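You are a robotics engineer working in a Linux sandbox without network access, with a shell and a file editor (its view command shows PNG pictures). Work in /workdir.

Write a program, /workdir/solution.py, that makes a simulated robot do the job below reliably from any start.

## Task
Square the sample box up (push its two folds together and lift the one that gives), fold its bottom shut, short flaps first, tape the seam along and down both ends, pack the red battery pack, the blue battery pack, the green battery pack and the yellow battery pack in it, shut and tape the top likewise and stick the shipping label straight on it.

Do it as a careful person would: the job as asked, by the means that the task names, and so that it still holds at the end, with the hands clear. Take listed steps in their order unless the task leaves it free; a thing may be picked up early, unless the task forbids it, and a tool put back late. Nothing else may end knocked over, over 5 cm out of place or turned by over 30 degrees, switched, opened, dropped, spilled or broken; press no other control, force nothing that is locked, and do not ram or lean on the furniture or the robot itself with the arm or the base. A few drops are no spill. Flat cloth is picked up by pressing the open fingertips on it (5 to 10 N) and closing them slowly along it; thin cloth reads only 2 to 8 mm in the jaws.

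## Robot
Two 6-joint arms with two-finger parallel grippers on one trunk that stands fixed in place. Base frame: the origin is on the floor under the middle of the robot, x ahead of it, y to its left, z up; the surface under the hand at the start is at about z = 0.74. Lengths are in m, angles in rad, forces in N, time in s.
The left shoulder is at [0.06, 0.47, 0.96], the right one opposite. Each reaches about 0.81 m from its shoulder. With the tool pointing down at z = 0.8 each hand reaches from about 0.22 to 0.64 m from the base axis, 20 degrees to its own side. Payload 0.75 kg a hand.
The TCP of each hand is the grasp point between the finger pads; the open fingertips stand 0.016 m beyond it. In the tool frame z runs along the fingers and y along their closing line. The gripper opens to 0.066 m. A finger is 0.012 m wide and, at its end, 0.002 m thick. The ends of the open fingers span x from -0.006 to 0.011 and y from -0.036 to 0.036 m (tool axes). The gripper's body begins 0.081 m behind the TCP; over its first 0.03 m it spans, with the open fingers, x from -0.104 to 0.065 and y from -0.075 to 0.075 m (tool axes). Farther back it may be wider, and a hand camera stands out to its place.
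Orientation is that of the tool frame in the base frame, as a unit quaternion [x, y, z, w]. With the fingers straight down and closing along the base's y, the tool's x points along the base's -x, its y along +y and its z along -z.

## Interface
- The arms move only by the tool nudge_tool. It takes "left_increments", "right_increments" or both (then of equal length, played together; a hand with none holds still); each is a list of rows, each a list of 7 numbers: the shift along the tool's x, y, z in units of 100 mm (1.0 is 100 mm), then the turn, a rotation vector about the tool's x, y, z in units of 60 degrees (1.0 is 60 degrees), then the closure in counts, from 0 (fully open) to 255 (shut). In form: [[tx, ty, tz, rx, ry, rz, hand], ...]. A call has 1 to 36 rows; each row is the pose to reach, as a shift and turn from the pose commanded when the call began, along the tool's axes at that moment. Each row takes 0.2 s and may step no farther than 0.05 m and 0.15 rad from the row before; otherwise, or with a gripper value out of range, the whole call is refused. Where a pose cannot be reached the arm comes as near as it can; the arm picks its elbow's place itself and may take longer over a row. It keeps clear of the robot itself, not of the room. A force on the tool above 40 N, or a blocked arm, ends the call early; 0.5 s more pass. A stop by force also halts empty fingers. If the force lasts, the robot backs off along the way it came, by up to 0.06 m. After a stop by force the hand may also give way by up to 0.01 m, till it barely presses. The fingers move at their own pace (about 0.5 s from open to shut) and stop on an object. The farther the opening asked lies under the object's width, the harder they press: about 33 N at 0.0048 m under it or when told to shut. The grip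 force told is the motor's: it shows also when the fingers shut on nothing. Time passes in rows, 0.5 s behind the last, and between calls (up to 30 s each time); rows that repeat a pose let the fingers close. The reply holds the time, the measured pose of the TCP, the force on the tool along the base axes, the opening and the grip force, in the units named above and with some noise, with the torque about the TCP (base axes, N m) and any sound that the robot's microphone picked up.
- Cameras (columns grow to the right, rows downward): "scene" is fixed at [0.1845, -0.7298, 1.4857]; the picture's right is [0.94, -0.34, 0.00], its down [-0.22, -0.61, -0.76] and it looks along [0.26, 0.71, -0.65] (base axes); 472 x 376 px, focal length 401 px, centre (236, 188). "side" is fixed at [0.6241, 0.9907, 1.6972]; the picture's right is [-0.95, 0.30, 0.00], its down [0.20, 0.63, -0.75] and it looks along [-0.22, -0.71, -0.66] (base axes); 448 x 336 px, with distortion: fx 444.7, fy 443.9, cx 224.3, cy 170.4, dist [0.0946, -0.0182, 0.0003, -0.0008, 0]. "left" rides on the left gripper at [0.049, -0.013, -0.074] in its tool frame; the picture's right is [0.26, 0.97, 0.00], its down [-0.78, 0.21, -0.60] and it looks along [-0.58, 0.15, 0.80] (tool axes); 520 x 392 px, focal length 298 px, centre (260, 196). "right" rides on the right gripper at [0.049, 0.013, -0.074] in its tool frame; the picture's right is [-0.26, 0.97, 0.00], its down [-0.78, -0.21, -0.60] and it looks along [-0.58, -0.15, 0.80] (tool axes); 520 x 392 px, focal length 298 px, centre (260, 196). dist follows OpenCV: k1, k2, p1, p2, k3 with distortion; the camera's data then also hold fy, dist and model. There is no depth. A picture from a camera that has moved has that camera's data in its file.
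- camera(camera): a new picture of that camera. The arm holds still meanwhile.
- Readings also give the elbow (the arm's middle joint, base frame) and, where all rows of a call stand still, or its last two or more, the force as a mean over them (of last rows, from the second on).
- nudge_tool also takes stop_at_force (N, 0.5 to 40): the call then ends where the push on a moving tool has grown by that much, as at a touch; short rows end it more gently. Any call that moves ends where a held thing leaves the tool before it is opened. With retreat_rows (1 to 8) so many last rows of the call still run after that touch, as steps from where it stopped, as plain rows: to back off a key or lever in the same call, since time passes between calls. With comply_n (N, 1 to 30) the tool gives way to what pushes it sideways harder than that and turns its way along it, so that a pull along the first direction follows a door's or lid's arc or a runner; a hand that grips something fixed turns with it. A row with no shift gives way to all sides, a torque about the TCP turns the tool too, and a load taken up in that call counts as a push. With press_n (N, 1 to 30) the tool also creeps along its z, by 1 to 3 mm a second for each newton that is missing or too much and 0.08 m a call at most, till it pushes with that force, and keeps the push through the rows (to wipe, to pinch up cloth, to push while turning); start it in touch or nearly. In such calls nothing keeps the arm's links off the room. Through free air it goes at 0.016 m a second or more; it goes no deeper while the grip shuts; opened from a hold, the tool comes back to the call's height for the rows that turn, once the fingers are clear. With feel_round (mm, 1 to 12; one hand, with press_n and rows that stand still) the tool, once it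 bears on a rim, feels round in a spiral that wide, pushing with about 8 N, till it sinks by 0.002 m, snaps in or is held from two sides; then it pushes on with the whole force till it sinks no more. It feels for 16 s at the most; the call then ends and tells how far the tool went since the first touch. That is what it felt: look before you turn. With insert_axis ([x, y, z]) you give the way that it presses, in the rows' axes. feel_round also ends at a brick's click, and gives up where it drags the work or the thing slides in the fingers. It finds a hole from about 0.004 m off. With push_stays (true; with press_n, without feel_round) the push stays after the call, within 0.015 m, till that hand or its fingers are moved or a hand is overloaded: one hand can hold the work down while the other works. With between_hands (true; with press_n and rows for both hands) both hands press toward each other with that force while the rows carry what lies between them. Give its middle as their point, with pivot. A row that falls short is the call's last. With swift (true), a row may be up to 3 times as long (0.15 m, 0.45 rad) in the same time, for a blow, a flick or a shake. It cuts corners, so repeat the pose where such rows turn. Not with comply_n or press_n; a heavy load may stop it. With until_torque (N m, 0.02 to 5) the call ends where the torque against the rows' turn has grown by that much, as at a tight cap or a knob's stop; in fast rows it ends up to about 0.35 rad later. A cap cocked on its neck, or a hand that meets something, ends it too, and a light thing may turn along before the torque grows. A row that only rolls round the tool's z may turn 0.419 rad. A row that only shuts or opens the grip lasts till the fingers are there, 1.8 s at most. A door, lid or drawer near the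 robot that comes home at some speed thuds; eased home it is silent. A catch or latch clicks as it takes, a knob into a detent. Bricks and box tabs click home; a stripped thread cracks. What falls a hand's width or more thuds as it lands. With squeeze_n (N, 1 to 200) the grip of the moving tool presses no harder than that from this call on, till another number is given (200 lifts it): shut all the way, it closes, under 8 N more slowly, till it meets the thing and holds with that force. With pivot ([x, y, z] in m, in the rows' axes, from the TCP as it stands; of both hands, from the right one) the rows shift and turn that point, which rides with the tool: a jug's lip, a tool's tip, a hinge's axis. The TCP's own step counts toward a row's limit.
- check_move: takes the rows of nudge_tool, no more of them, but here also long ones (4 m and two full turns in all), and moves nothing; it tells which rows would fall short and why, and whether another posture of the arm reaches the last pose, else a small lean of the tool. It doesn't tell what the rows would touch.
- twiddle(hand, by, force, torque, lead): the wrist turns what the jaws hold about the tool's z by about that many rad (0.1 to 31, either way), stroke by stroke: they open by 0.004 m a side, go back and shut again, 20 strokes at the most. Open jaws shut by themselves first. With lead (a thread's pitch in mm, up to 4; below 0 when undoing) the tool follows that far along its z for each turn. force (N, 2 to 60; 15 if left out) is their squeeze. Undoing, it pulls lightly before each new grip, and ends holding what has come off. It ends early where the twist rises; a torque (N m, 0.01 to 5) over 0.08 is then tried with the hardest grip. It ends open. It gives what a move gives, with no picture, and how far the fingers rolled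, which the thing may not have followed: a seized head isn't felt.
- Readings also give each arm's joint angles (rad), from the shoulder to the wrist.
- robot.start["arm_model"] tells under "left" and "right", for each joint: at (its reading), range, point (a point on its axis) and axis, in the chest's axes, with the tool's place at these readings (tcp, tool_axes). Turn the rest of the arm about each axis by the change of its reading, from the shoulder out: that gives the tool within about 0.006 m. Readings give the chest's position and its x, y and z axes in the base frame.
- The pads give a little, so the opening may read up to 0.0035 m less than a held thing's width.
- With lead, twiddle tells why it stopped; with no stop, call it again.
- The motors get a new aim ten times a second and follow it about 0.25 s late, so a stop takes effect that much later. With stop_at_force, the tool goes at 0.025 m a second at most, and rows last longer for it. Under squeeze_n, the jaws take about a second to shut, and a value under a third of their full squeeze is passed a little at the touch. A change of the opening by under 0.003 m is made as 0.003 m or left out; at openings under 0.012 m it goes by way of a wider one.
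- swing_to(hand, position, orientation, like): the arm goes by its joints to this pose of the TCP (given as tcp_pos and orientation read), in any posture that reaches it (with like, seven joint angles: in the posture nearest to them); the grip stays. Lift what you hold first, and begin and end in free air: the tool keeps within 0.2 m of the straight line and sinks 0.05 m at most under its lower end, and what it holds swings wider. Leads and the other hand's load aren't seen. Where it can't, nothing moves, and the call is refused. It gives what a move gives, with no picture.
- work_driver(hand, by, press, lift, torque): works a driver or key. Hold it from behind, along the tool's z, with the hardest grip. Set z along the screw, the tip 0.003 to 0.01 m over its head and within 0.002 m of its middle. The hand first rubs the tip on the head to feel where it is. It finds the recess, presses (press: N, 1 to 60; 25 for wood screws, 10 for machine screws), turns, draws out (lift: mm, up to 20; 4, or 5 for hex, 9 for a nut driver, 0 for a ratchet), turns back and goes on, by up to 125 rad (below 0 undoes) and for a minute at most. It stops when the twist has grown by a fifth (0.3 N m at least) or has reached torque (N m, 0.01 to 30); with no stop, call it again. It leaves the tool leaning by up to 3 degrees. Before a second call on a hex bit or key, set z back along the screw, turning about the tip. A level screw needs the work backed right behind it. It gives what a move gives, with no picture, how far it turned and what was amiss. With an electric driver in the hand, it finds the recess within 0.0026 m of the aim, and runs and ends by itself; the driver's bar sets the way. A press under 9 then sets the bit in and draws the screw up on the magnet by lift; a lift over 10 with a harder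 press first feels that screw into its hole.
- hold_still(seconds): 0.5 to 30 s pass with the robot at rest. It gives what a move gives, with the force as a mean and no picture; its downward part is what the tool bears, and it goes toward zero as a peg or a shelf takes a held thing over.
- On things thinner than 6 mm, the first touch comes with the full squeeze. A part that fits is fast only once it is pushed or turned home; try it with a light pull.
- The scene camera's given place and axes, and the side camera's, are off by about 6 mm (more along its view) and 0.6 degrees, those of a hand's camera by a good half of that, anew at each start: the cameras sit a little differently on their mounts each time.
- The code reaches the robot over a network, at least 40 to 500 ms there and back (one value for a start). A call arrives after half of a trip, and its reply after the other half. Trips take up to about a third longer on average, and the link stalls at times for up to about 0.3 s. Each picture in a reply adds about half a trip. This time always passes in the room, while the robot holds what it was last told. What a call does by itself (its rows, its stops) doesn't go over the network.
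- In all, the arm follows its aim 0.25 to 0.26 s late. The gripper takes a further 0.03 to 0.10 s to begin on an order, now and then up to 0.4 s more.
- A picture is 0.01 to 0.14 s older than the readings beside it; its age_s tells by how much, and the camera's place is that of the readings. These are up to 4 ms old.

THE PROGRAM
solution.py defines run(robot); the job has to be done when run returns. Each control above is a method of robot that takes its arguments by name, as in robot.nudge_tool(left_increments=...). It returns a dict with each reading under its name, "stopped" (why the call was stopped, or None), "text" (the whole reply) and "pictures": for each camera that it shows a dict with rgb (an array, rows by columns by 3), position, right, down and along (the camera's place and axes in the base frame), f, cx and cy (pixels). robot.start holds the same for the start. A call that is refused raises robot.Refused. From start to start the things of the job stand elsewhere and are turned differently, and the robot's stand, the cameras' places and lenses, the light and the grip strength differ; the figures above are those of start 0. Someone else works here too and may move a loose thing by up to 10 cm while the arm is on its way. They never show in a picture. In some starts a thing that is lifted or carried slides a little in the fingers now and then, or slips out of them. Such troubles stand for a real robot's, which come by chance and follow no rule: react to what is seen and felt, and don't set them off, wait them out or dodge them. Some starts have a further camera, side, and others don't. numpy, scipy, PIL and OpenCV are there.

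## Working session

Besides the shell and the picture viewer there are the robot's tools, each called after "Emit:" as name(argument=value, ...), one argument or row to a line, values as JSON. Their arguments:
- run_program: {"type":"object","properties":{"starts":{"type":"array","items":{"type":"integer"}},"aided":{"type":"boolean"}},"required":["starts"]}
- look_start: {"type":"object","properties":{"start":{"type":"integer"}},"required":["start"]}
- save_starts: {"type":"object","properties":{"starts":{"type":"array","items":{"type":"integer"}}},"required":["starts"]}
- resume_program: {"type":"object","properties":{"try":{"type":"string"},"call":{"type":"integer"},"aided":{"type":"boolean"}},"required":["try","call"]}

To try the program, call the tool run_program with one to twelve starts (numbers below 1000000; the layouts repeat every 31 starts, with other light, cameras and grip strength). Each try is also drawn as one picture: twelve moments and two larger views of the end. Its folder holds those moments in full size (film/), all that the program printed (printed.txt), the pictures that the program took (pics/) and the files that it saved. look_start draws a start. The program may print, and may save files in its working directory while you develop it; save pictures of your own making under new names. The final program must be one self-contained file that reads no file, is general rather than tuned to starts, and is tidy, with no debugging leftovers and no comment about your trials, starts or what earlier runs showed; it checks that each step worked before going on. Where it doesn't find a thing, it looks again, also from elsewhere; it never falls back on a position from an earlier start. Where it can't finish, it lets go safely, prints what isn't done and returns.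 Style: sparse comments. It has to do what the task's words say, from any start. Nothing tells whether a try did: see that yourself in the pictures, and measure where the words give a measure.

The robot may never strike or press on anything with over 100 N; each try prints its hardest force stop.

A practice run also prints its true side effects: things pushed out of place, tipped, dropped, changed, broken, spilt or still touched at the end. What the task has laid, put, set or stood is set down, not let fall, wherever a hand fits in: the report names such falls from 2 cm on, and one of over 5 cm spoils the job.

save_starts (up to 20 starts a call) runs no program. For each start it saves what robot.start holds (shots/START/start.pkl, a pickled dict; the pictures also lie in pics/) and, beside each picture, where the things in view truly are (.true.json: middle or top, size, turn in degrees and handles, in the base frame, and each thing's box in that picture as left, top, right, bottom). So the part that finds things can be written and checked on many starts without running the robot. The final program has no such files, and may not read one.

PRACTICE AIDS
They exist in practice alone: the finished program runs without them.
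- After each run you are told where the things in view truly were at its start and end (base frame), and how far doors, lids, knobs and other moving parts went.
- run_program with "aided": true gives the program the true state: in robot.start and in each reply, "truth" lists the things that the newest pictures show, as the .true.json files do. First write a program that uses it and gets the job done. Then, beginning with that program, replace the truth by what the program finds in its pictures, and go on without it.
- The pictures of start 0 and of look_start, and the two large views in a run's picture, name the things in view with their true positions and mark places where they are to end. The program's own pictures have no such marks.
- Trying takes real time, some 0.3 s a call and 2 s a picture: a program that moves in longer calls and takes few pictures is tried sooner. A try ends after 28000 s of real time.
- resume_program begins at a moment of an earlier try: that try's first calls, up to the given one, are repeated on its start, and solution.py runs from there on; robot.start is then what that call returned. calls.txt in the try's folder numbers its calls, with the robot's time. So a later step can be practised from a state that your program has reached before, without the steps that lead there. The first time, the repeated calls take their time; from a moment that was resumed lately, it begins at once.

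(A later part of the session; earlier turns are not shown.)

```bash
cd /workdir; sed -n 1,420p p/e_job.py
```

```text
# ---------------------------------------------------------------- the job

PACKS = 'red', 'blue', 'green', 'yellow'
FLAT_STATION = np.array([0.375, -0.125, rad(-90)])
FOLD_STATION = np.array([0.365, -0.045, rad(90)])
TAPE_STATION = np.array([0.362, -0.04, 0])
PACK_STATION = np.array([0.365, -0.015, rad(2)])
WORK_AREA = flat(0.36, -0.14, 0), (0.15, 0.235, 1)
HALF_LENGTH, HALF_WIDTH = Carton.LONG + Carton.BOARD, Carton.WIDE + Carton.BOARD
RUBBED = (-0.025, 0), (-0.046, 0), (-0.046, 0.025), (-0.046, -0.025), (0.045, -0.025), (0.045, 0.025), (0.02, 0)
SURVEY = {'left': [[-0.43, 0.46, 1.76, 1.05, 1.83, 0.33], [0.18, -0.12, 2.21, 1.17, 0.63, 0.8],
                   [-0.18, 0.9, 0.92, 1.21, 1.79, 1.51], [0.31, 0.81, 0.83, 1.1, 1.19, 1.62],
                   [1.19, 0.75, 0.73, -0.37, 1.66, 2.35], [1.32, 0.36, 1.27, -0.22, 1.68, 1.35],
                   [0.98, -0.1, 2.42, -1.92, 0.52, -0.39], [1.35, -0.42, 2.39, -1.03, 0.76, -1.27],
                   [1.3, 0.96, 0.66, -1.1, 1.85, -1.86], [0.21, 0.39, 1.34, 0.43, 1.64, -1.08],
                   [0.82, 0.19, 1.59, -0.26, 1.78, -0.61]],
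          'right': [[0.54, -0.13, 2.4, 1.71, 0.45, -0.16], [0.04, 0.83, 0.81, 1.1, 1.87, 0.85],
                    [0.13, -0.11, 2.15, 0.74, 0.37, 2.58], [1.29, 0.08, 2.03, -0.75, 0.35, 2.57],
                    [0.34, 0.98, 0.52, 0.77, 1.58, 2.57], [1.33, 0.7, 0.57, -0.18, 1.93, 1.05],
                    [1.07, -0.03, 2.41, -1.97, 0.47, -0.27], [1.17, 0.98, 0.53, -0.93, 1.8, -1.09],
                    [0.99, 0.46, 1.28, -0.41, 1.92, -1.16], [0.27, 0.87, 0.76, 0.77, 1.8, -0.22],
                    [-0.09, 0.01, 1.77, 0.11, 1.45, 0.69]]}


def swept(points, stations):
    """Where points of a thing come to as it slides through the stations."""
    return np.vstack([apply(flat(*x), points) for a, b in zip(stations, stations[1:]) for x in np.linspace(a, b, 7)[1:]])


class Bench:
    """Where the things on the table are, as last seen."""

    def __init__(self, rig):
        self.rig, self.model, self.at = rig, {}, {}

    def note(self, name, model, x):
        self.model[name], self.at[name] = model, np.array(x, float)
        self.rig.blocks[name] = model.bulk(self.at[name])

    def place(self, name):
        return self.model[name].place(self.at[name])

    def scan(self):
        rig, shots = self.rig, []
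        for h in HANDS:
            rig.park(h)
        for h in HANDS:
            for q in np.array(SURVEY[h]):
                if rig.room(h, q)[0] > 0:
                    rig.go(h, q)
                    view, q = rig.shoot(h)
                    shots.append((h, q, view))
            rig.park(h)
        return shots

    def survey(self):
        rig, shots = self.rig, self.scan()
        calibrate(rig.arm, shots)
        views = [view for *_, view in shots]
        things = {'box': (FlatCarton(), np.r_[FLAT_STATION, FlatCarton.REST]), 'gun': (Gun(), [0.45, -0.55, 0, 0]),
                  'label': (Label(), [0.6, 0.1, 0, 0]), **{name: (Pack(name), [0.45, 0.1, 0, 0]) for name in PACKS}}
        fits = {name: model.fit(views, np.array(x, float), 0.45) for name, (model, x) in things.items()}
        heights = [snap(views, things[name][0], x, np.r_[0.01, 0.01, 0.1, 0.02, [0.002] * (len(x) - 4)],
                        (10, 7, 5, 3, 2, 2))[0][[0, 1, 3]] for name, (x, _) in fits.items()]
        self.level(np.array(heights), views)
        for name, (x, _) in fits.items():
            self.note(name, things[name][0], things[name][0].refine(views, x * (np.arange(len(x)) != 3))[0])
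        grid, wood, seen = top_view(views, 'brown', TABLE, 0.005)
        bare = (wood > 0.6) & seen
        for name in ('box',) + PACKS:
            bare |= outside(rig.blocks[name][0], grid) < 0.012
        self.bare = cv2.distanceTransform(cv2.morphologyEx(bare.astype(np.uint8), cv2.MORPH_CLOSE, np.ones((3, 3))),
                                          cv2.DIST_L2, 5) * 0.005
        rig.floor = 0.79

    def level(self, heights, views):
        """Corrects the calibration so that the things lie on a level table at its height."""
        A = np.c_[np.ones(len(heights)), heights[:, 0] - 0.45, heights[:, 1]]
        z, sx, sy = least_squares(lambda p: np.r_[(A @ p - heights[:, 2]) / 0.001, p / [0.02, 0.015, 0.015]],
                                  np.zeros(3), loss='soft_l1').x
        M = inv(up(about(np.array([0.45, 0, TABLE]), turn([sy, -sx, 0], 1)), z))
        for arm in self.rig.arm.values():
            arm.mount = M @ arm.mount
        for view in views:
            view.place = M @ view.place

    def find(self, name, *guesses, hands=HANDS):
        """Looks at a thing, from new places if need be; guesses are (model, parameters). Tells which one holds."""
        guesses = [(model, x * (np.arange(len(x)) != 3)) for model, x in guesses or [(self.model[name], self.at[name])]]
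        self.rig.blocks[name] = [block for model, x in guesses for block in model.bulk(x)]
        aim, enough, stray = guesses[0], guesses[0][0].enough, guesses[0][0].stray
        for attempt in range(4):
            views = [view for *_, view in self.scan()] if attempt == 2 else self.watch(*aim, hands, attempt % 3)
            fits = [(*model.fit(views, x, 0.01), k) for k, (model, x) in enumerate(guesses)]
            x, score, k = max(fits, key=lambda fit: fit[1])
            if score < enough + 0.2:
                fits = [(*guesses[i][0].fit(views, guesses[i][1], stray if attempt < 2 else 0.6), i)
                        for i in {0, 1 % len(guesses), k, len(guesses) - 1}]
                x, score, k = max([(x, score + 0.07 * (score > enough), k)] + fits, key=lambda fit: fit[1])
            if score > enough:
                self.note(name, guesses[k][0], x)
                return k
            if score > 0.6 * enough:
                aim = guesses[k][0], x
        raise Trouble('the %s is not to be seen' % name)

    def watch(self, model, x, hands, attempt):
        """A view for each of the hands from its side, by the other hand if it cannot get there."""
        target, far, views = model.place(x)[:3, 3], (0.24 if isinstance(model, Slab) else 0.37) + 0.04 * attempt, []
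        for h, k in zip(hands, (1, -1)):
            way = lean([0.55 + k * (0.5 - attempt), -SIDE[h], 0], 35) if len(hands) > 1 or attempt else None
            if hands == [h, h]:
                way = lean([k, (0.6 * attempt - 0.3) * SIDE[h], 0], 16)
                if isinstance(model, Gun):
                    way = lean(k * turn(Z, x[2] + 0.6 * attempt) @ Y, 30)
            try:
                views.append(self.rig.look(h, target, way, far))
            except Trouble:
                self.rig.park(h)
                views.append(self.rig.look(OTHER[h], target, way, far))
        return views

    def unmoved(self, name, h):
        """A last look from just over the thing."""
        view = self.rig.shoot(h)[0]
        model, before = self.model[name], self.at[name]
        x, share = snap([view], model, before, model.spread * 0.3, (12, 8, 5, 3, 3))
        return share * model.likeness([view], x) > model.glimpse and np.hypot(*(x - before)[:2]) < model.play

    def room(self, points, skip=(), blocks=()):
        """How far points on the table are from the things."""
        blocks = list(blocks) + [block for name in self.model if name not in skip for block in self.rig.blocks[name]]
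        return np.min([np.min([outside(block, points + Z * z) for z in (0.01, 0.075)], 0) for block in blocks], 0)

    def bareness(self, points):
        """How far points on the table are from its edges and from the things that are no part of the job."""
        return sample(self.bare, ((points - ground_map(TABLE, 0.005)[0, 0]) / 0.005)[..., 1::-1])

    def crowding(self, name, points):
        return np.maximum(0, 0.015 - np.minimum(self.room(points, [name]), self.bareness(points))).mean()


class Job:
    def __init__(self, robot):
        self.rig = Rig(robot)
        self.bench = Bench(self.rig)
        self.packed, self.expected, self.berth = [], [], None
        self.gun, self.gun_home, self.gun_rest, self.gun_handled = None, None, None, False
        self.label_home, self.label_goal = None, None

    def attempt(self, action, *args):
        for count in range(6):
            try:
                if count and 'box' in self.bench.at:
                    self.find_box()
                    if self.berth is not None:
                        self.slide_box(self.berth)
                return action(*args)
            except (Trouble, ValueError, ArithmeticError, IndexError, cv2.error) as trouble:
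                print('trouble:', trouble)
                self.recover()
        raise Trouble('all attempts have failed')

    def recover(self):
        """Sets down what is held and takes the hands away."""
        for h in HANDS:
            self.rig.arm[h].point = TIP
            with suppress(Trouble):
                self.lift(h)
        for h in HANDS * 2:
            with suppress(Trouble):
                if h == 'right' and self.gun is not None:
                    self.return_gun()
                self.rig.park(h)

    def lift(self, h):
        rig = self.rig
        for rise in (0.1, 0.05, 0.02):
            q = rig.arm[h].moved(rig.goal[h], rise * unit(Z - 0.5 * rig.aim(h)[:3, 2] * [1, 1, 0]))
            if rig.arm[h].margin(q) > 0:
                return rig.sweep(h, q, step=0.015)

    # ------------------------------------------------------------ packs

    def nearer(self, point):
        return min(HANDS, key=lambda h: np.linalg.norm(point - self.rig.arm[h].base))

    def find_pack(self, name):
        """It may also lie higher or lower than was thought. Should it stand on edge, it is laid down."""
        bench = self.bench
        for _ in range(4):
            heights = [bench.model[name].height] + [Pack.THICK * k for k in (1, 2, 3)]
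            models = [Pack(name, z) for k, z in enumerate(heights) if k == 0 or abs(z - heights[0]) > 0.01]
            k = bench.find(name, *[(model, bench.at[name]) for model in models + [PackOnEdge(name)]],
                           hands=[self.nearer(bench.place(name)[:3, 3])] * 2)
            if k < len(models):
                return
            self.lay_down(name, Pack(name), flat(*self.at(name)), Pack.THICK / 2, 0.023, (55, 38), 110)
        raise Trouble('the %s pack does not lie down' % name)

    def lay_down(self, name, model, T, half, height, rolls, opening, slants=(0, 20, -20, 40, -40)):
        """Grips a thing over T at the height, slides it to where there is room and tips it over its edge, half to the left."""
        bench, inward = self.bench, unit([0.42 - T[0, 3], np.clip(T[1, 3], -0.35, 0.2) - T[1, 3], 0])
        body = apply(flat(*self.at(name)), dots(np.array([0.9, 0.35]) * model.radius))

        def motion(x, roll=0):
            return up(flat(*(plan(T) + x)), 0.002) @ about(half * Y, turn(X, -rad(roll))) @ inv(T)

        def cost(x):
            points = [apply(motion(x * t), body + T[:3, 1] * y) for t, y in ((0.3, 0), (0.6, 0), (1, 0), (1, half + 0.05))]
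            return 300 * bench.crowding(name, np.vstack(points + points[-1:])) + 0.15 * abs(x[2]) + np.hypot(*x[:2])

        shifts = sorted((d * inward + Z * rad(yaw) for d, yaw in product((0, 0.07, 0.14), range(-135, 136, 45))), key=cost)
        ways = list(product(shifts, rolls))
        holds = [(T @ tip(Z * height, lean(X, slant), k * Y), abs(slant) / 30) for slant, k in product(slants, (1, -1))]
        k = self.move(name, holds, [[motion(x * t) for t in (0, 0.5, 1)] + [motion(x, roll * t / 3) for t in (1, 2, 3)]
                                    for x, roll in ways], opening)
        if k is None:
            raise Trouble('the %s is out of reach' % name)
        bench.note(name, model, np.r_[plan(motion(ways[k][0], 90) @ bench.place(name)), 0])

    def grips(self, name, pitches):
        """Tool poses relative to the pack, and their costs."""
        P = self.bench.place(name)
        for pitch, k, along in product(pitches, (1, -1), (0, -0.015, 0.015)):
            tips = apply(P, [[along + x, y, -0.01] for x in (-0.008, 0.008) for y in (-0.038, 0.038)])
            crowding = max(0, 0.006 - self.bench.room(tips, [name]).min())
            yield tip([along, 0, -0.005], lean(X, pitch), k * Y), abs(pitch) / 40 + 25 * abs(along) + 150 * crowding

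    def upright_reach(self, points, h):
        return np.linalg.norm((points - self.rig.arm[h].base)[..., :2], axis=-1) < 0.57

    def table_spots(self, name, h, aside=True):
        """Costs, poses and heights for a pack in easy reach and, if it is to lie aside, out of the way of the work."""
        bench, here = self.bench, self.at(name)
        spots = np.array(list(product(np.arange(0.23, 0.62, 0.01), np.arange(-0.4, 0.45, 0.01), np.arange(6) * np.pi / 6)))
        middles = spots * [1, 1, 0] + Z * TABLE
        good = self.upright_reach(middles, h) & (np.linalg.norm(spots[:, :2] - here[:2], axis=1) > 0.02)
        good &= self.label_room(middles) > 0.07
        good &= (outside(self.open_box(), middles) > 0.09) | (not aside)
        spots, middles = spots[good], middles[good]
        spots[:, 2] = here[2] + wrap(spots[:, 2] - here[2], np.pi)
        body, fingers = (local @ turn(Z, spots[:, 2]).transpose(0, 2, 1) + middles[:, None]
                         for local in (dots(bench.model[name].half), dots((0.008, 0.04), 1)))
        room = np.min([bench.room(body, [name], [WORK_AREA] * aside).min(1), bench.bareness(body).min(1) - 0.003,
                       bench.room(fingers, [name]).min(1), bench.bareness(fingers).min(1)], 0)
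        cost = np.linalg.norm((spots - here) * [1, 1, 0.03], axis=1) + 6 * np.maximum(0, 0.015 - room)
        return [(cost[k], spots[k], Pack.THICK) for k in np.argsort(cost) if room[k] > 0.003]

    def free_spots(self, name, h):
        """A few places out of the way, on the table or on a pack that is to be packed later."""
        found = self.table_spots(name, h)[:24:6]
        for base in PACKS[PACKS.index(name) + 1:]:
            x, height = self.at(base), self.bench.model[base].height + Pack.THICK
            x = np.r_[x[:2], self.at(name)[2] + wrap(x[2] - self.at(name)[2], np.pi)]
            if not self.in_the_way(base) and self.upright_reach(x * [1, 1, 0], h) and not self.covered(base):
                found.append((0.1 + 10 * height + 3 * max(0, 0.2 - x[1]), x, height))
        return found

    def covered(self, name):
        return any(self.bench.model[other].height > self.bench.model[name].height
                   and np.linalg.norm(self.at(other)[:2] - self.at(name)[:2]) < 0.03 for other in PACKS)

    def at(self, name):
        return self.bench.at[name][:3]

    def label_room(self, points):
        return self.bench.room(points, ('box', 'gun') + PACKS)

    def in_the_way(self, name):
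        P = self.bench.place(name)
        return (outside(WORK_AREA, apply(P, dots(self.bench.model[name].half))).min() < 0
                or outside(self.open_box(), P[:3, 3]) < 0.08)

    def easiest(self, options, skip=()):
        """Of options (hand, path, cost, ...): the one that is easiest to do, and its first posture."""
        found = []
        for h in HANDS:
            own = [option for option in options if option[0] == h]
            try:
                k, q, cost = self.rig.choose(h, [option[1] for option in own], [option[2] for option in own],
                                             (*skip, OTHER[h]))
                found.append((cost, own[k], q))
            except Trouble:
                pass
        return min(found, key=lambda e: e[0])[1:] if found else (None, None)

    def approach(self, name, option, q):
        """Brings the hand to the second pose of its path and checks that the thing is still there."""
        rig, (h, path, *_) = self.rig, option
        rig.park(OTHER[h])
        rig.go(h, q, OPEN)
        rig.settle(h, near=0.004)
        rig.follow({h: path[1]}, step=0.012)
        if np.linalg.norm(rig.miss(h)) > 0.025:
            raise Trouble('the %s hand is held up' % h)
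        rig.settle(h)
        if self.bench.unmoved(name, h):
            return True
        rig.follow({h: path[0]})
        return False

    def carry(self, name, option, q):
        """Takes a pack along a path: over, near, grip, ..., near, down. Tells whether it was there to be taken."""
        rig, (h, path, _, model, x) = self.rig, option
        if not self.approach(name, option, q):
            return False
        rig.follow({h: path[2]}, step=0.01)
        rig.settle(h, tries=1, near=0.002)
        rig.jaws(h, SHUT)
        held = inv(path[2]) @ self.bench.place(name)

        def gripped():
            return 0.044 < rig.width[h] < 0.056

        def set_down(*way):
            for T in way[:-1]:
                if not gripped():
                    raise Trouble('the %s pack is not in the fingers' % name)
                rig.follow({h: T})
            rig.settle(h)
            rig.follow({h: up(way[-1], -0.002)}, step=0.004, rest=1)

        def let_go():
            rig.arm[h].carry()
            rig.jaws(h, OPEN)

        rig.arm[h].carry([[k * 0.035, 0, 0.01, 0.032] for k in (-1, 0, 1)], 1.8)
        try:
            set_down(*path[3:])
        except Trouble as trouble:
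            print('trouble:', trouble)
            rig.wait(1)
            if gripped():
                set_down(*[up(T, 0.925 - T[2, 3]) for T in (rig.aim(h), path[2])], up(path[2], 0.008), path[2])
            self.bench.note(name, self.bench.model[name], np.r_[plan(rig.now(h) @ held), 0])
            let_go()
            self.lift(h)
            return False
        self.bench.note(name, model, np.r_[x, 0])
        let_go()
        rig.follow({h: path[-2:-4:-1]})
        return True

    def carries(self, name, goals):
        """Options for carrying a pack to the goals, low over the other packs, or over the label if that is near."""
        P, grips = self.bench.place(name), list(self.grips(name, (0, -12, 12, -25, 25, -40, 40)))
        low = TABLE + 0.03 + max(self.bench.model[other].height for other in PACKS if other not in self.packed)
        for h, cost, x, height in goals:
            D = flat(*x, TABLE + height - Pack.THICK / 2)
            way = np.linspace(P[:3, 3], D[:3, 3], 15) * [1, 1, 0] + Z * TABLE
            level = low if self.label_room(way).min() > 0.07 else TABLE + 0.11
            for L, more in grips:
                A, E = P @ L, D @ L
                high = [up(T, level - S[2, 3]) for T, S in ((A, P), (E, D))]
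                yield h, [up(A, 0.08), up(A, 0.035), A, *high, up(E, 0.008), E], 4 * cost + more, Pack(name, height), x

    def set_aside(self, name):
        """Where no hand can do it at once, the pack is carried or dragged to a place from which one can."""
        here, goals = self.at(name), [(h, *spot) for h in HANDS for spot in self.free_spots(name, h)]
        if not goals:
            raise Trouble('there is no room for the %s pack' % name)
        hand, _, goal, _ = min(goals, key=lambda goal: goal[1])
        relays = [spot for spot in self.table_spots(name, hand, not self.in_the_way(name))
                  if np.hypot(*(goal - spot[1])[:2]) < np.hypot(*(goal - here)[:2]) - 0.04]
        for choices in (goals, [(h, *spot) for h in HANDS for spot in relays[:48:12]]):
            option, q = self.easiest(list(self.carries(name, choices)), [name])
            if option:
                return self.carry(name, option, q)

        def effort(spot):
            way = np.vstack([apply(flat(*x), dots(self.bench.model[name].half)) for x in np.linspace(here, spot[1], 9)])
            return spot[0] + 30 * max(0, 0.003 - self.bench.room(way, [name]).min())

        spots = [spot for h in HANDS for spot in self.table_spots(name, h)[:450:3]] or relays[:600:3]
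        if not spots:
            raise Trouble('there is no room for the %s pack' % name)
        return self.drag(name, [min(spots, key=effort)[1]])

    def tidy(self, needed):
        """Sets packs aside, the last to be packed first, so that they can lie on one another if room is short."""
        for _ in range(12):
            names = [name for name in PACKS[::-1] if needed(name) and not self.covered(name)]
            if not names:
                return
            name = next((name for name in names if any(self.free_spots(name, h) for h in HANDS)), None)
            if name is None:
                raise Trouble('there is no room for the packs')
            self.find_pack(name)
            if needed(name) and self.set_aside(name):
                self.find_pack(name)
        raise Trouble('the packs cannot be set aside')

    def far_off(self, name):
        x = self.at(name) * [1, 1, 0]
        return min(np.linalg.norm((x - arm.base)[:2]) for arm in self.rig.arm.values()) > 0.585

    def pack(self, name):
        """The packs go crosswise in one stack, between the short flaps."""
        bench = self.bench
        if self.in_box(name):
            return
        self.find_box()
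        top, a, b = self.rim()
        model = Pack(name, Carton.BOARD + Pack.THICK * (len(self.packed) + 1))
        x = np.r_[top[:2], np.arctan2(b[1], b[0])]
        for _ in range(4):
            self.find_pack(name)
            options = []
            for h, k, (L, cost) in product(HANDS, (1, -1), self.grips(name, [0])):
                A = bench.place(name) @ L
                D = tip(np.r_[top[:2], TABLE + model.height - 0.015], -Z, k * a)
                over = [up(shift(D, b * SIDE[h] * y), z - D[2, 3]) for y, z in ((0.07, 0.935), (0, 0.875))]
                out = up(shift(A, (self.rig.arm[h].base - A[:3, 3]) * [0.08, 0.08, 0]), 0.925 - A[2, 3])
                options.append((h, [up(A, 0.08), up(A, 0.035), A, up(A, 0.05), out, *over, up(D, 0.008), D], cost, model, x))
            option, q = self.easiest(options, [name])
            if not option:
                self.set_aside(name)
```

```bash
cd /workdir; sed -n 420,830p p/e_job.py
```

```text
                self.set_aside(name)
            elif self.carry(name, option, q):
                self.rig.follow({option[0]: option[1][5]})
            if self.in_box(name):
                return
        raise Trouble('the %s pack cannot be packed' % name)

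    def in_box(self, name):
        """Looks into the box if the pack was last known to be near it."""
        middle = flat(*self.at('box'), TABLE + 0.05)
        if np.linalg.norm((self.at(name) - self.at('box'))[:2]) < 0.16:
            view = self.rig.look('left', middle[:3, 3], -Z, 0.3)
            points = apply(middle, dots((0.1, 0.065), 0.004))
            if sample(shade(view.rgb, name) * view.free, view.project(points)).mean() > 0.04:
                self.packed.append(name)
                self.rig.blocks[name] = []
        return name in self.packed

    def drag(self, name, stations, spot=None, turns=(-28, 28)):
        """Slides a thing by pressing the open fingertips on its middle or on the spot; as far as it can."""
        rig, here = self.rig, self.at(name)
        spot = Z * self.bench.model[name].height if spot is None else apply(inv(flat(*here)), spot)
        for share, twists in product((1, 0.5, 0.25), ([0], turns)):
            places, options = here + (np.array([here, *stations]) - here) * share, []
            for h, twist, tilt, k in product(HANDS, twists, (0, -18, 18, -35, 35, -43, 43, -50, 50), (1, -1)):
                way = [flat(*x) @ pose(spot, turn(Z, rad(twist))) @ tip([0, 0, 0], lean(Y, tilt), k * X) for x in places]
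                options.append((h, [up(way[0], 0.08), up(way[0], 0.035), *way, up(way[-1], 0.07)], abs(tilt) / 25))
            option, q = self.easiest(options, [name])
            if option:
                break
        else:
            raise Trouble('the %s is out of reach' % name)
        if not self.approach(name, option, q):
            return False
        h, path, _ = option
        rig.follow({h: [path[2], (path[2], -7 * Z)]}, step=0.006)
        for A, B in zip(path[2:], path[3:-1]):
            force = 3 * unit(B[:3, 3] - A[:3, 3] + 1e-9) - 7 * Z
            rig.follow({h: [(A, force), (B, force)]}, step=0.01, swing=0.05)
        rig.follow({h: path[-2:]}, step=0.012)
        self.bench.note(name, self.bench.model[name], np.r_[places[-1], self.bench.at[name][3:]])
        return True

    def slide(self, name, holds, stations, opening):
        """Slides a thing over the table; tells how far it could, or None."""
        here = self.at(name)
        places = np.vstack([here] + [np.linspace(a, b, 5)[1:] for a, b in zip([here, *stations], stations)])
        motions = [up(flat(*x), 0.002) @ inv(flat(*here)) for x in places]
        counts = [(len(places) - 1) // n for n in (1, 2, 4)]
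        k = self.move(name, holds, [motions[:count + 1] for count in counts], opening)
        return None if k is None else places[counts[k]]

    def move(self, name, holds, ways, opening):
        """Moves a thing the first way that can be done, by the easiest hold (a tool pose and a cost); tells which."""
        rig, back = self.rig, pose(-0.07 * Z)
        for k, motions in enumerate(ways):
            option, q = self.easiest([(h, [T @ back, T, *[M @ T for M in motions], motions[-1] @ T @ back], cost)
                                      for h, (T, cost) in product(HANDS, holds)], [name])
            if option:
                break
        else:
            return None
        h, (_, T, *way, away), _ = option
        rig.park(OTHER[h])
        rig.go(h, q, opening)
        rig.follow({h: T @ pose(-0.04 * Z)})
        rig.settle(h)
        rig.follow({h: T}, step=0.01)
        rig.jaws(h, SHUT)
        rig.follow({h: way}, step=0.008, swing=0.06)
        rig.settle(h, tries=1)
        rig.jaws(h, opening)
        rig.follow({h: away})
        return k

    # ------------------------------------------------------------ the box

    def find_box(self):
        """Tells apart what the last action was expected to bring about and the state before it."""
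        self.bench.find('box', *self.expected, (self.bench.model['box'], self.bench.at['box']))
        self.expected = []

    def flaps(self):
        return np.degrees(self.bench.at['box'][5:])

    def expect(self, long=None, short=None):
        x = self.bench.at['box'].copy()
        for k, angle in ((5, long), (7, short)):
            if angle is not None:
                x[k:k + 2] = rad(angle)
        self.expected = [(self.bench.model['box'], x)]

    def rim(self):
        """The middle of the upright box at the height of the long flaps' hinges, its length and its width axis."""
        B = self.bench.place('box')
        return B[:3, 3] + Z * Carton.RIM, B[:3, 0], B[:3, 1]

    def bring_box(self):
        def room_to_bend(x):
            return self.label_room(apply(flat(*x), dots((0.24, 0.121)) - 0.05 * X)).min()

        goal = FLAT_STATION + Y * np.clip(self.at('gun')[1] + 0.46, -0.06, 0)
        goal[0] -= np.clip(0.02 - room_to_bend(goal), 0, 0.015)
        for attempt in range(6):
            self.find_box()
            here = self.at('box')
            spare = min(here[0] - 0.19 * np.cos(here[2]) - 0.338, room_to_bend(here) - 0.004)
            if (np.abs(here - goal) < [0.014, 0.018, 0.26 + 0.03 * attempt]).all() and spare > -0.003 * attempt:
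                return
            beyond = goal + (goal - here) * [0.04, 0.08, 0] + Z * np.clip(goal[2] - here[2], -0.2, 0.2)
            ways = [[here + (beyond - here) * share, beyond]
                    for share in ([0.5, 0.5, 0.5], [0.9, 0.1, 0.9], [0.1, 0.9, 0.1], [0.9, 0.1, 0.1], [0.3, 0.3, 0.9])]
            if np.hypot(*(goal - here)[:2]) < 0.15 * abs(goal[2] - here[2]):  # it turns only while it slides
                ways = [[(here + beyond) / 2 + 0.045 * k * Y, beyond] for k in (1, -1)]

            def room(way):
                return min(0.02, self.bench.room(swept(dots((0.187, 0.121), 0.03), [here, *way]), ['box']).min())

            self.drag('box', max(ways, key=room))
        raise Trouble('the flat box does not come to its place')

    def choices(self, paths):
        return {h: self.rig.choose(h, paths[h], None, ('box', OTHER[h])) for h in HANDS}

    def both(self, paths, grips):
        """Brings both hands to the starts of their paths, each given as a list of choices; tells which were taken."""
        rig = self.rig
        for checked in (False, True):
            chosen = self.choices(paths)
            if rig.room('left', chosen['left'][1])[0] < min(0.04, rig.room('left', chosen['left'][1], skip=['right'])[0]):
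                rig.park('right')
            for h, grip in zip(HANDS, grips):
                rig.go(h, chosen[h][1], grip)
            if checked or self.confirm_box(HANDS):
                return {h: chosen[h][0] for h in HANDS}

    def confirm_box(self, hands):
        """Checks that the box is still there; tells whether the hands could see that without moving."""
        if any(self.bench.unmoved('box', h) for h in hands):
            return True
        before = self.at('box')
        self.bench.find('box', hands=hands)
        if (np.abs(self.at('box') - before) > [0.005, 0.005, 0.04]).any():
            raise Trouble('the box has been moved')
        return False

    def square(self):
        for attempt in range(5):
            x = self.bench.at['box']
            if -9 < np.degrees(x[4]) < 3.5 + attempt:
                return
            if x[4] > rad(80):
                self.bench.note('box', FlatCarton(), np.r_[x[:3], FlatCarton.REST])
                if np.abs(x[:2] - FLAT_STATION[:2]).max() > 0.07 or attempt > 1:
                    self.bring_box()
            self.bend_box()
        raise Trouble('the box is not square')

    def bend_box(self):
        """The left hand stops one fold; the right pushes the other up, then holds the box bent past square."""
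        rig, x = self.rig, self.bench.at['box']
        s, first = turn(Z, x[2]) @ X, 90 - np.degrees(x[4])
        c = np.r_[x[:2], TABLE] - s * Carton.WIDE * np.sin(x[4])

        def stop(d, z):
            return tip(c + s * (d - Carton.LONG) + Z * z, lean(s, 35), -s, TIP - 0.001 * Y)

        def fold(angle):
            return c + s * (Carton.LONG + 0.15 * np.cos(rad(angle))) + Z * (Carton.BOARD + 0.15 * np.sin(rad(angle)))

        def prod(angle, out=0.0, z=0.0):
            depth = np.interp(angle, [12, 35], [0.0005, 0.013])
            return tip(fold(angle) + s * out + Z * z, lean(-s, 20), -s, TIP - 0.033 * Y - depth * Z)

        def pushed(angle, force):
            return prod(angle), force * unit(c - Carton.LONG * s + Z * Carton.BOARD - fold(angle))

        def roof(angle, lift=0.0):
            p = fold(angle) - s * np.interp(angle, [90, 120], [0.06, 0.056]) + Z * (Carton.BOARD + lift)
            T = tip(p, lean(-s, np.interp(angle, [100, 125], [14, 7])), -s, TIP + 0.033 * Y)
            return about(fold(angle), turn(Z, rad(20))) @ T

        self.both({'left': [[stop(-0.005, 0.08), stop(0, 0)]],
                   'right': [[prod(first, 0.01, 0.07), prod(first), roof(90), roof(140)]]}, (SHUT, OPEN))
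        rig.follow({'left': stop(-0.007, 0.008), 'right': prod(first, 0.012, 0.004)}, step=0.01)
        rig.settle(*HANDS)
        rig.follow({'left': [stop(-0.005, 0), (stop(-0.005, 0), -4 * Z)], 'right': [prod(first, 0.006)] * 2}, step=0.004)
        rig.settle('right')
        c = c - s * 0.004
        S = stop(-0.001, 0)
        self.expected = [(Carton('side'), np.r_[(c + s * Carton.WIDE * np.sin(a))[:2], x[2], 0, a, np.zeros(4)])
                         for a in rad([0, -9, 9, 20, 35, 50, 65])]

        def squeeze(*stations):
            """Gives the distance between the folds."""
            for angle, force in stations:
                rig.follow({'left': (S, max(0, force - 3) * s - 4 * Z), 'right': pushed(angle, force)}, step=0.004)
            return np.linalg.norm(apply(rig.now('left'), TIP) - apply(rig.now('right'), TIP - 0.033 * Y))

        def gives(start, force):
            squeeze((start, 0))
            rig.steer('right', s)
            if squeeze((start, force)) - squeeze((6, force), (12, 0.8 * force), (25, 8)) > 0.0035:
                return True
            squeeze((12, 8), (2, 8), (2, 0))
            return False

        if first < 8 and not any(gives(*way) for way in ((2, 18), (1.4, 22), (2.6, 24))):
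            raise Trouble('neither fold of the box gives')
        rig.follow({'left': [(S, -4 * Z)] * 4, 'right': [pushed(angle, 4) for angle in np.linspace(max(first, 40), 82, 4)]},
                   step=0.01)
        rig.follow({'right': [(roof(85), -2 * s), (roof(85), -2 * s - 5 * Z)]}, step=0.005)
        rig.follow({'left': [stop(-0.002, 0.002), stop(-0.05, 0.05), stop(-0.13, 0.2)]})
        for angle, force in ((95, 5), (110, 3), (125, 1), (137, 0)):
            rig.follow({'right': [(roof(angle - 7), -force * Z - s), (roof(angle), -force * Z)]}, step=0.01)
        rig.wait(np.clip(0.5 * (90 - first), 1, 5))
        rig.follow({'right': [roof(125, 0.002), roof(110, 0.005), roof(100, 0.015), roof(100, 0.08)]}, step=0.008)
        self.find_box()

    def tipping(self, model, goal, hold, way):
        """The motions of the box, the way from it to the left hand, and each hand's choice of holds and paths."""
        B, G = self.bench.place('box'), model.place(goal)
        lengthwise = abs(B[1, 0]) > 0.7
        n = unit((B[:3, 0] if lengthwise else B[:3, 1]) * [1, 1, 0])
        n, half = n * np.sign(n[1]), HALF_LENGTH if lengthwise else HALF_WIDTH
        c = apply(B, hold)
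        spin = wrap(goal[2] - np.arctan2(n[1], n[0]), np.pi / 2)
        end = G[:3, 3] + turn(Z, spin) @ turn(n, way * np.pi / 2) @ (c - B[:3, 3])
        level = TABLE + 0.172 if way else c[2] + 0.012
        stations = [(c + 0.012 * Z, 0), *[([0.355, c[1] + (end[1] - c[1]) * t, level], t) for t in np.linspace(0, 1, 7)],
                    (end + 0.012 * Z, 1), (end, 1)]
        motions = [pose(p, turn(Z, spin * t) @ turn(n, way * np.pi / 2 * t)) @ pose(-c) for p, t in stations]
        d, holds, paths = lean(np.cross(n, Z), 15 + 45 * way), {h: [] for h in HANDS}, {h: [] for h in HANDS}
        for (h, k), slant, flip in product(SIDE.items(), (25, 33, 40), (1, -1)):
            z, y = d * np.sin(rad(slant)) - k * n * np.cos(rad(slant)), flip * np.cross(d, n)
            point = np.array([0.009 if frame(z, y)[:, 0] @ n * k < 0 else -0.003, 0, 0.016])
            T = tip(c + k * n * half, z, y, point)
            holds[h].append((T, point))
            paths[h].append([shift(T, k * n * 0.04 + Z * 0.1), T, *[M @ T for M in motions],
                             motions[-1] @ shift(T, k * n * 0.012)])
        return motions, n, holds, paths

    def tip_box(self, model, station, hold, way, *beyond):
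        """Takes the box between both hands, tips it a quarter turn away (1), back (-1) or not at all, and sets it
        down as near the station as fits. Beyond is what it would be if it tipped on by itself."""
        rig, self.berth, plans = self.rig, None, []
        for dy in (0, -0.03, -0.06, -0.09, -0.12, 0.03):
            goal = np.r_[station + Y * dy, np.zeros(6)]
            tipping = self.tipping(model, goal, hold, way)
            with suppress(Trouble):
                plans.append((40 * abs(dy) + sum(cost for *_, cost in self.choices(tipping[-1]).values()), goal, *tipping))
        if not plans:
            raise Trouble('there is no room to turn the box over')
        _, goal, motions, n, holds, paths = min(plans, key=lambda e: e[0])
        taken, T, force = self.both(paths, (SHUT, OPEN)), {}, 9 if model.other_end else 7
        self.expected = [(model, goal)] + [(other, goal + np.eye(9)[2] * yaw) for other, yaw in beyond]
        for h in HANDS:
            T[h], rig.arm[h].point = holds[h][taken[h]]

        def squeezed(M):
            return {h: (M @ T[h], -force * k * M[:3, :3] @ n) for h, k in SIDE.items()}

        rig.follow({h: shift(T[h], k * n * 0.012) for h, k in SIDE.items()})
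        rig.settle(*HANDS, near=0.002)
        rig.follow({h: [T[h], squeezed(np.eye(4))[h]] for h in HANDS}, step=0.005)
        rig.follow({h: [squeezed(M)[h] for M in motions[:-1]] for h in HANDS}, step=0.012, swing=0.07)
        down = motions[-1]
        for h in HANDS:
            rig.steer(h, down[:3, :3] @ n)
        rig.follow(squeezed(down), step=0.004, rest=1)
        rig.follow({h: [shift(down @ T[h], k * down[:3, :3] @ n * y + Z * z) for y, z in ((0, 0), (0.012, 0), (0.04, 0.1))]
                    for h, k in SIDE.items()}, step=0.012)
        for h in HANDS:
            rig.arm[h].point = TIP
        self.find_box()

    def stand_up(self):
        for _ in range(4):
            if self.bench.model['box'].stance == 'upright':
                return
            if abs(wrap(self.at('box')[2] - np.pi / 2, np.pi)) > 0.36:
                self.tip_box(Carton('side'), FOLD_STATION * [1, 1, np.sign(wrap(self.at('box')[2]))], 0 * Z, 0)
            else:
                self.tip_box(Carton('upright'), FOLD_STATION, 0 * Z, 1)
        raise Trouble('the box does not stand up')

    def turn_over(self):
        """From bottom up on to its end, and on to its bottom."""
        on_end, upright = Carton('end', 90), Carton('upright', 90)
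        for _ in range(6):
            model, (_, y, yaw) = self.bench.model['box'], self.at('box')
            if model.stance == 'end':
                way = int(np.sign(np.cos(yaw)))
                self.tip_box(upright, self.station(), -0.015 * Z, way, (on_end, np.pi * (way > 0)))
            elif not model.other_end:
                self.tip_box(on_end, np.array([0.35, y, 0]), -0.015 * Z, 1, (upright, 0))
            else:
                return
        raise Trouble('the box does not turn over')

    def station(self):
        """The place for packing, shifted if the tape gun would come near the label feeder."""
        spots = PACK_STATION + np.outer(np.arange(-4, 5) * 0.01, Y)
        heads = np.array([apply(flat(*x), dots((0.02, 0.035), 0.01) + X * (HALF_LENGTH + 0.035)) for x in spots])
        room = self.label_room(heads).min(1)
        return spots[np.argmin(np.abs(spots - PACK_STATION)[:, 1] + 3 * np.maximum(0, 0.012 - room))]

    def open_box(self):
        return flat(*self.station()), (0.114, 0.127, 1)

    def slide_box(self, station):
        """Slides and turns the standing box by one long flap."""
        self.berth = station
        for _ in range(4):
            top, a, b = self.rim()
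            here, model, x = self.at('box'), self.bench.model['box'], self.bench.at['box']
            goal = np.r_[station[:2], here[2] + wrap(station[2] - here[2] - 0.7, np.pi) + 0.7]
            if (np.abs(here - goal) < [0.008, 0.012, 0.06]).all():
                return
            holds = []
            for (side, angle), k in product(zip((b, -b), rad(self.flaps())), (1, -1)):
                T = tip(top + side * 0.0768 - lean(side, np.degrees(angle)) * 0.05, lean(side, np.degrees(angle) * 0.8), k * side)
                holds.append((T, 3 * abs(angle)))
            self.expected = [(model, np.r_[station, x[3:] if abs(goal[2] - station[2]) < 1 else x[[3, 4, 6, 5, 8, 7]]]),
                             (model, np.r_[(here + goal) / 2, x[3:]])]
            way = np.linspace(here, goal, 5)[1:]
            if abs(goal[2] - here[2]) > 0.3:
                way[:3, 0] -= np.clip(0.165 - self.label_room(way * [1, 1, 0] + Z * TABLE).min(), 0, 0.03)
            if self.slide('box', holds, way, 110 if self.flaps()[:2].max() < 25 else 160) is None:
                break
            self.find_box()
        raise Trouble('the box does not come to its place')

    def fold_short_flaps(self):
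        for attempt in range(4):
            if self.flaps()[2:].min() > 87 - attempt:
                return
            self.bend_short_flaps()
        raise Trouble('a short flap stands up again')

    def bend_short_flaps(self):
        """Both are held bent far in, so that they stay down."""
        rig = self.rig
        top, a, b = self.rim()
        top, first = top - Z * (Carton.RIM - Carton.LOW_RIM), np.clip(self.flaps()[2:].min() - 5, 0, 80)
        ends = {self.nearer(top + a): a, OTHER[self.nearer(top + a)]: -a}

        def press(h, angle, way=None):
            e, radius, (flip, more) = ends[h], np.interp(angle, [60, 130], [0.055, 0.042]), way or taken[h]
            n = e * np.cos(rad(angle)) + Z * np.sin(rad(angle))
            z = lean(-e, np.interp(angle, [95, 145], [20, 4]))
            if e[0] > 0.7:
                z = a * np.tan(rad(np.interp(angle, [0, 90, 130], [8, 0, -3]))) - Z
                z = z - SIDE[h] * b * np.tan(rad(more + np.interp(angle, [0, 60, 130], [32, 24, 14])))
            p = top + e * 0.1118 + (Z * np.cos(rad(angle)) - e * np.sin(rad(angle))) * radius + n * 0.003
            return tip(p, z, flip * a), -n * 0.16 / radius

        def outside_flap(h, z, way=None):
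            T, force = press(h, first, way)
            return shift(T, Z * z - 0.015 * unit(force))

        ways = list(product((1, -1), (0, 4)))
        paths = {h: [[outside_flap(h, 0.03 + first / 1500, way), outside_flap(h, 0, way)]
                     + [press(h, angle, way)[0] for angle in np.linspace(first, 152, 6)] for way in ways] for h in HANDS}
        taken = {h: ways[k] for h, k in self.both(paths, (SHUT, SHUT)).items()}
        self.expect(short=90)
        rig.follow({h: outside_flap(h, 0) for h in HANDS})
        rig.settle(*HANDS, near=0.002)
        rig.follow({h: [press(h, angle) for angle in np.linspace(first, 90, 7)] for h in HANDS}, step=0.008)
        for h in HANDS:
            rig.steer(h, Z)
        rig.follow({h: [press(h, angle) for angle in np.linspace(100, 152, 6)] for h in HANDS}, step=0.008)
        rig.wait(5 if first < 45 else 2)
        rig.follow({h: [press(h, 125)[0], press(h, 100)[0], shift(press(h, 90)[0], Z * 0.1 + k * Y * 0.04)]
                    for h, k in SIDE.items()}, step=0.01)
        self.find_box()

    def on_long_flap(self, h, angle, outer, slant):
        """The tool pose with the fingertips on the outer or inner face of a long flap, and the way to push."""
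        top, a, b = self.rim()
        e = SIDE[h] * b
        n = (e * np.cos(rad(angle)) + Z * np.sin(rad(angle))) * (1 if outer else -1)
        p = top + e * 0.0768 + (Z * np.cos(rad(angle)) - e * np.sin(rad(angle))) * 0.055 + n * (0.002 if outer else 0.004)
        return tip(p, lean(-e, slant), b), -n

    def fold_long_flaps(self):
        rig, first = self.rig, self.flaps()[:2].min()

        def press(h, angle, force=None):
            T, way = self.on_long_flap(h, angle, True, np.interp(angle, [-45, 0, 60], [55, 35, 30]))
            return T, way * (5 * np.clip((angle - first) / 60 + 0.1, 0, 1) if force is None else force)

        def off(h, y, z):
            return shift(press(h, first)[0], SIDE[h] * self.rim()[2] * y + Z * z)

        self.both({h: [[off(h, 0.05, 0.04), press(h, first)[0], press(h, 90)[0]]] for h in HANDS}, (SHUT, SHUT))
        self.expect(long=50, short=90)
        rig.follow({h: [off(h, 0.04, 0), shift(press(h, first)[0], -0.008 * press(h, first, 1)[1])] for h in HANDS})
        rig.settle(*HANDS, near=0.002)
        rig.follow({h: [press(h, angle) for angle in np.linspace(first, 80, 13)] + [press(h, 90), press(h, 90, 11)]
                    for h in HANDS}, step=0.008, rest=1)
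        rig.follow({h: [press(h, angle)[0] for angle in (85, 65, 45)] + [shift(press(h, 45)[0], Z * 0.06 + k * Y * 0.1)]
                    for h, k in SIDE.items()}, step=0.012)
        self.find_box()
        if self.flaps()[:2].min() < 38:
            raise Trouble('a long flap stands up again')

    def spread_long_flaps(self):
        rig = self.rig

        def press(h, angle):
```

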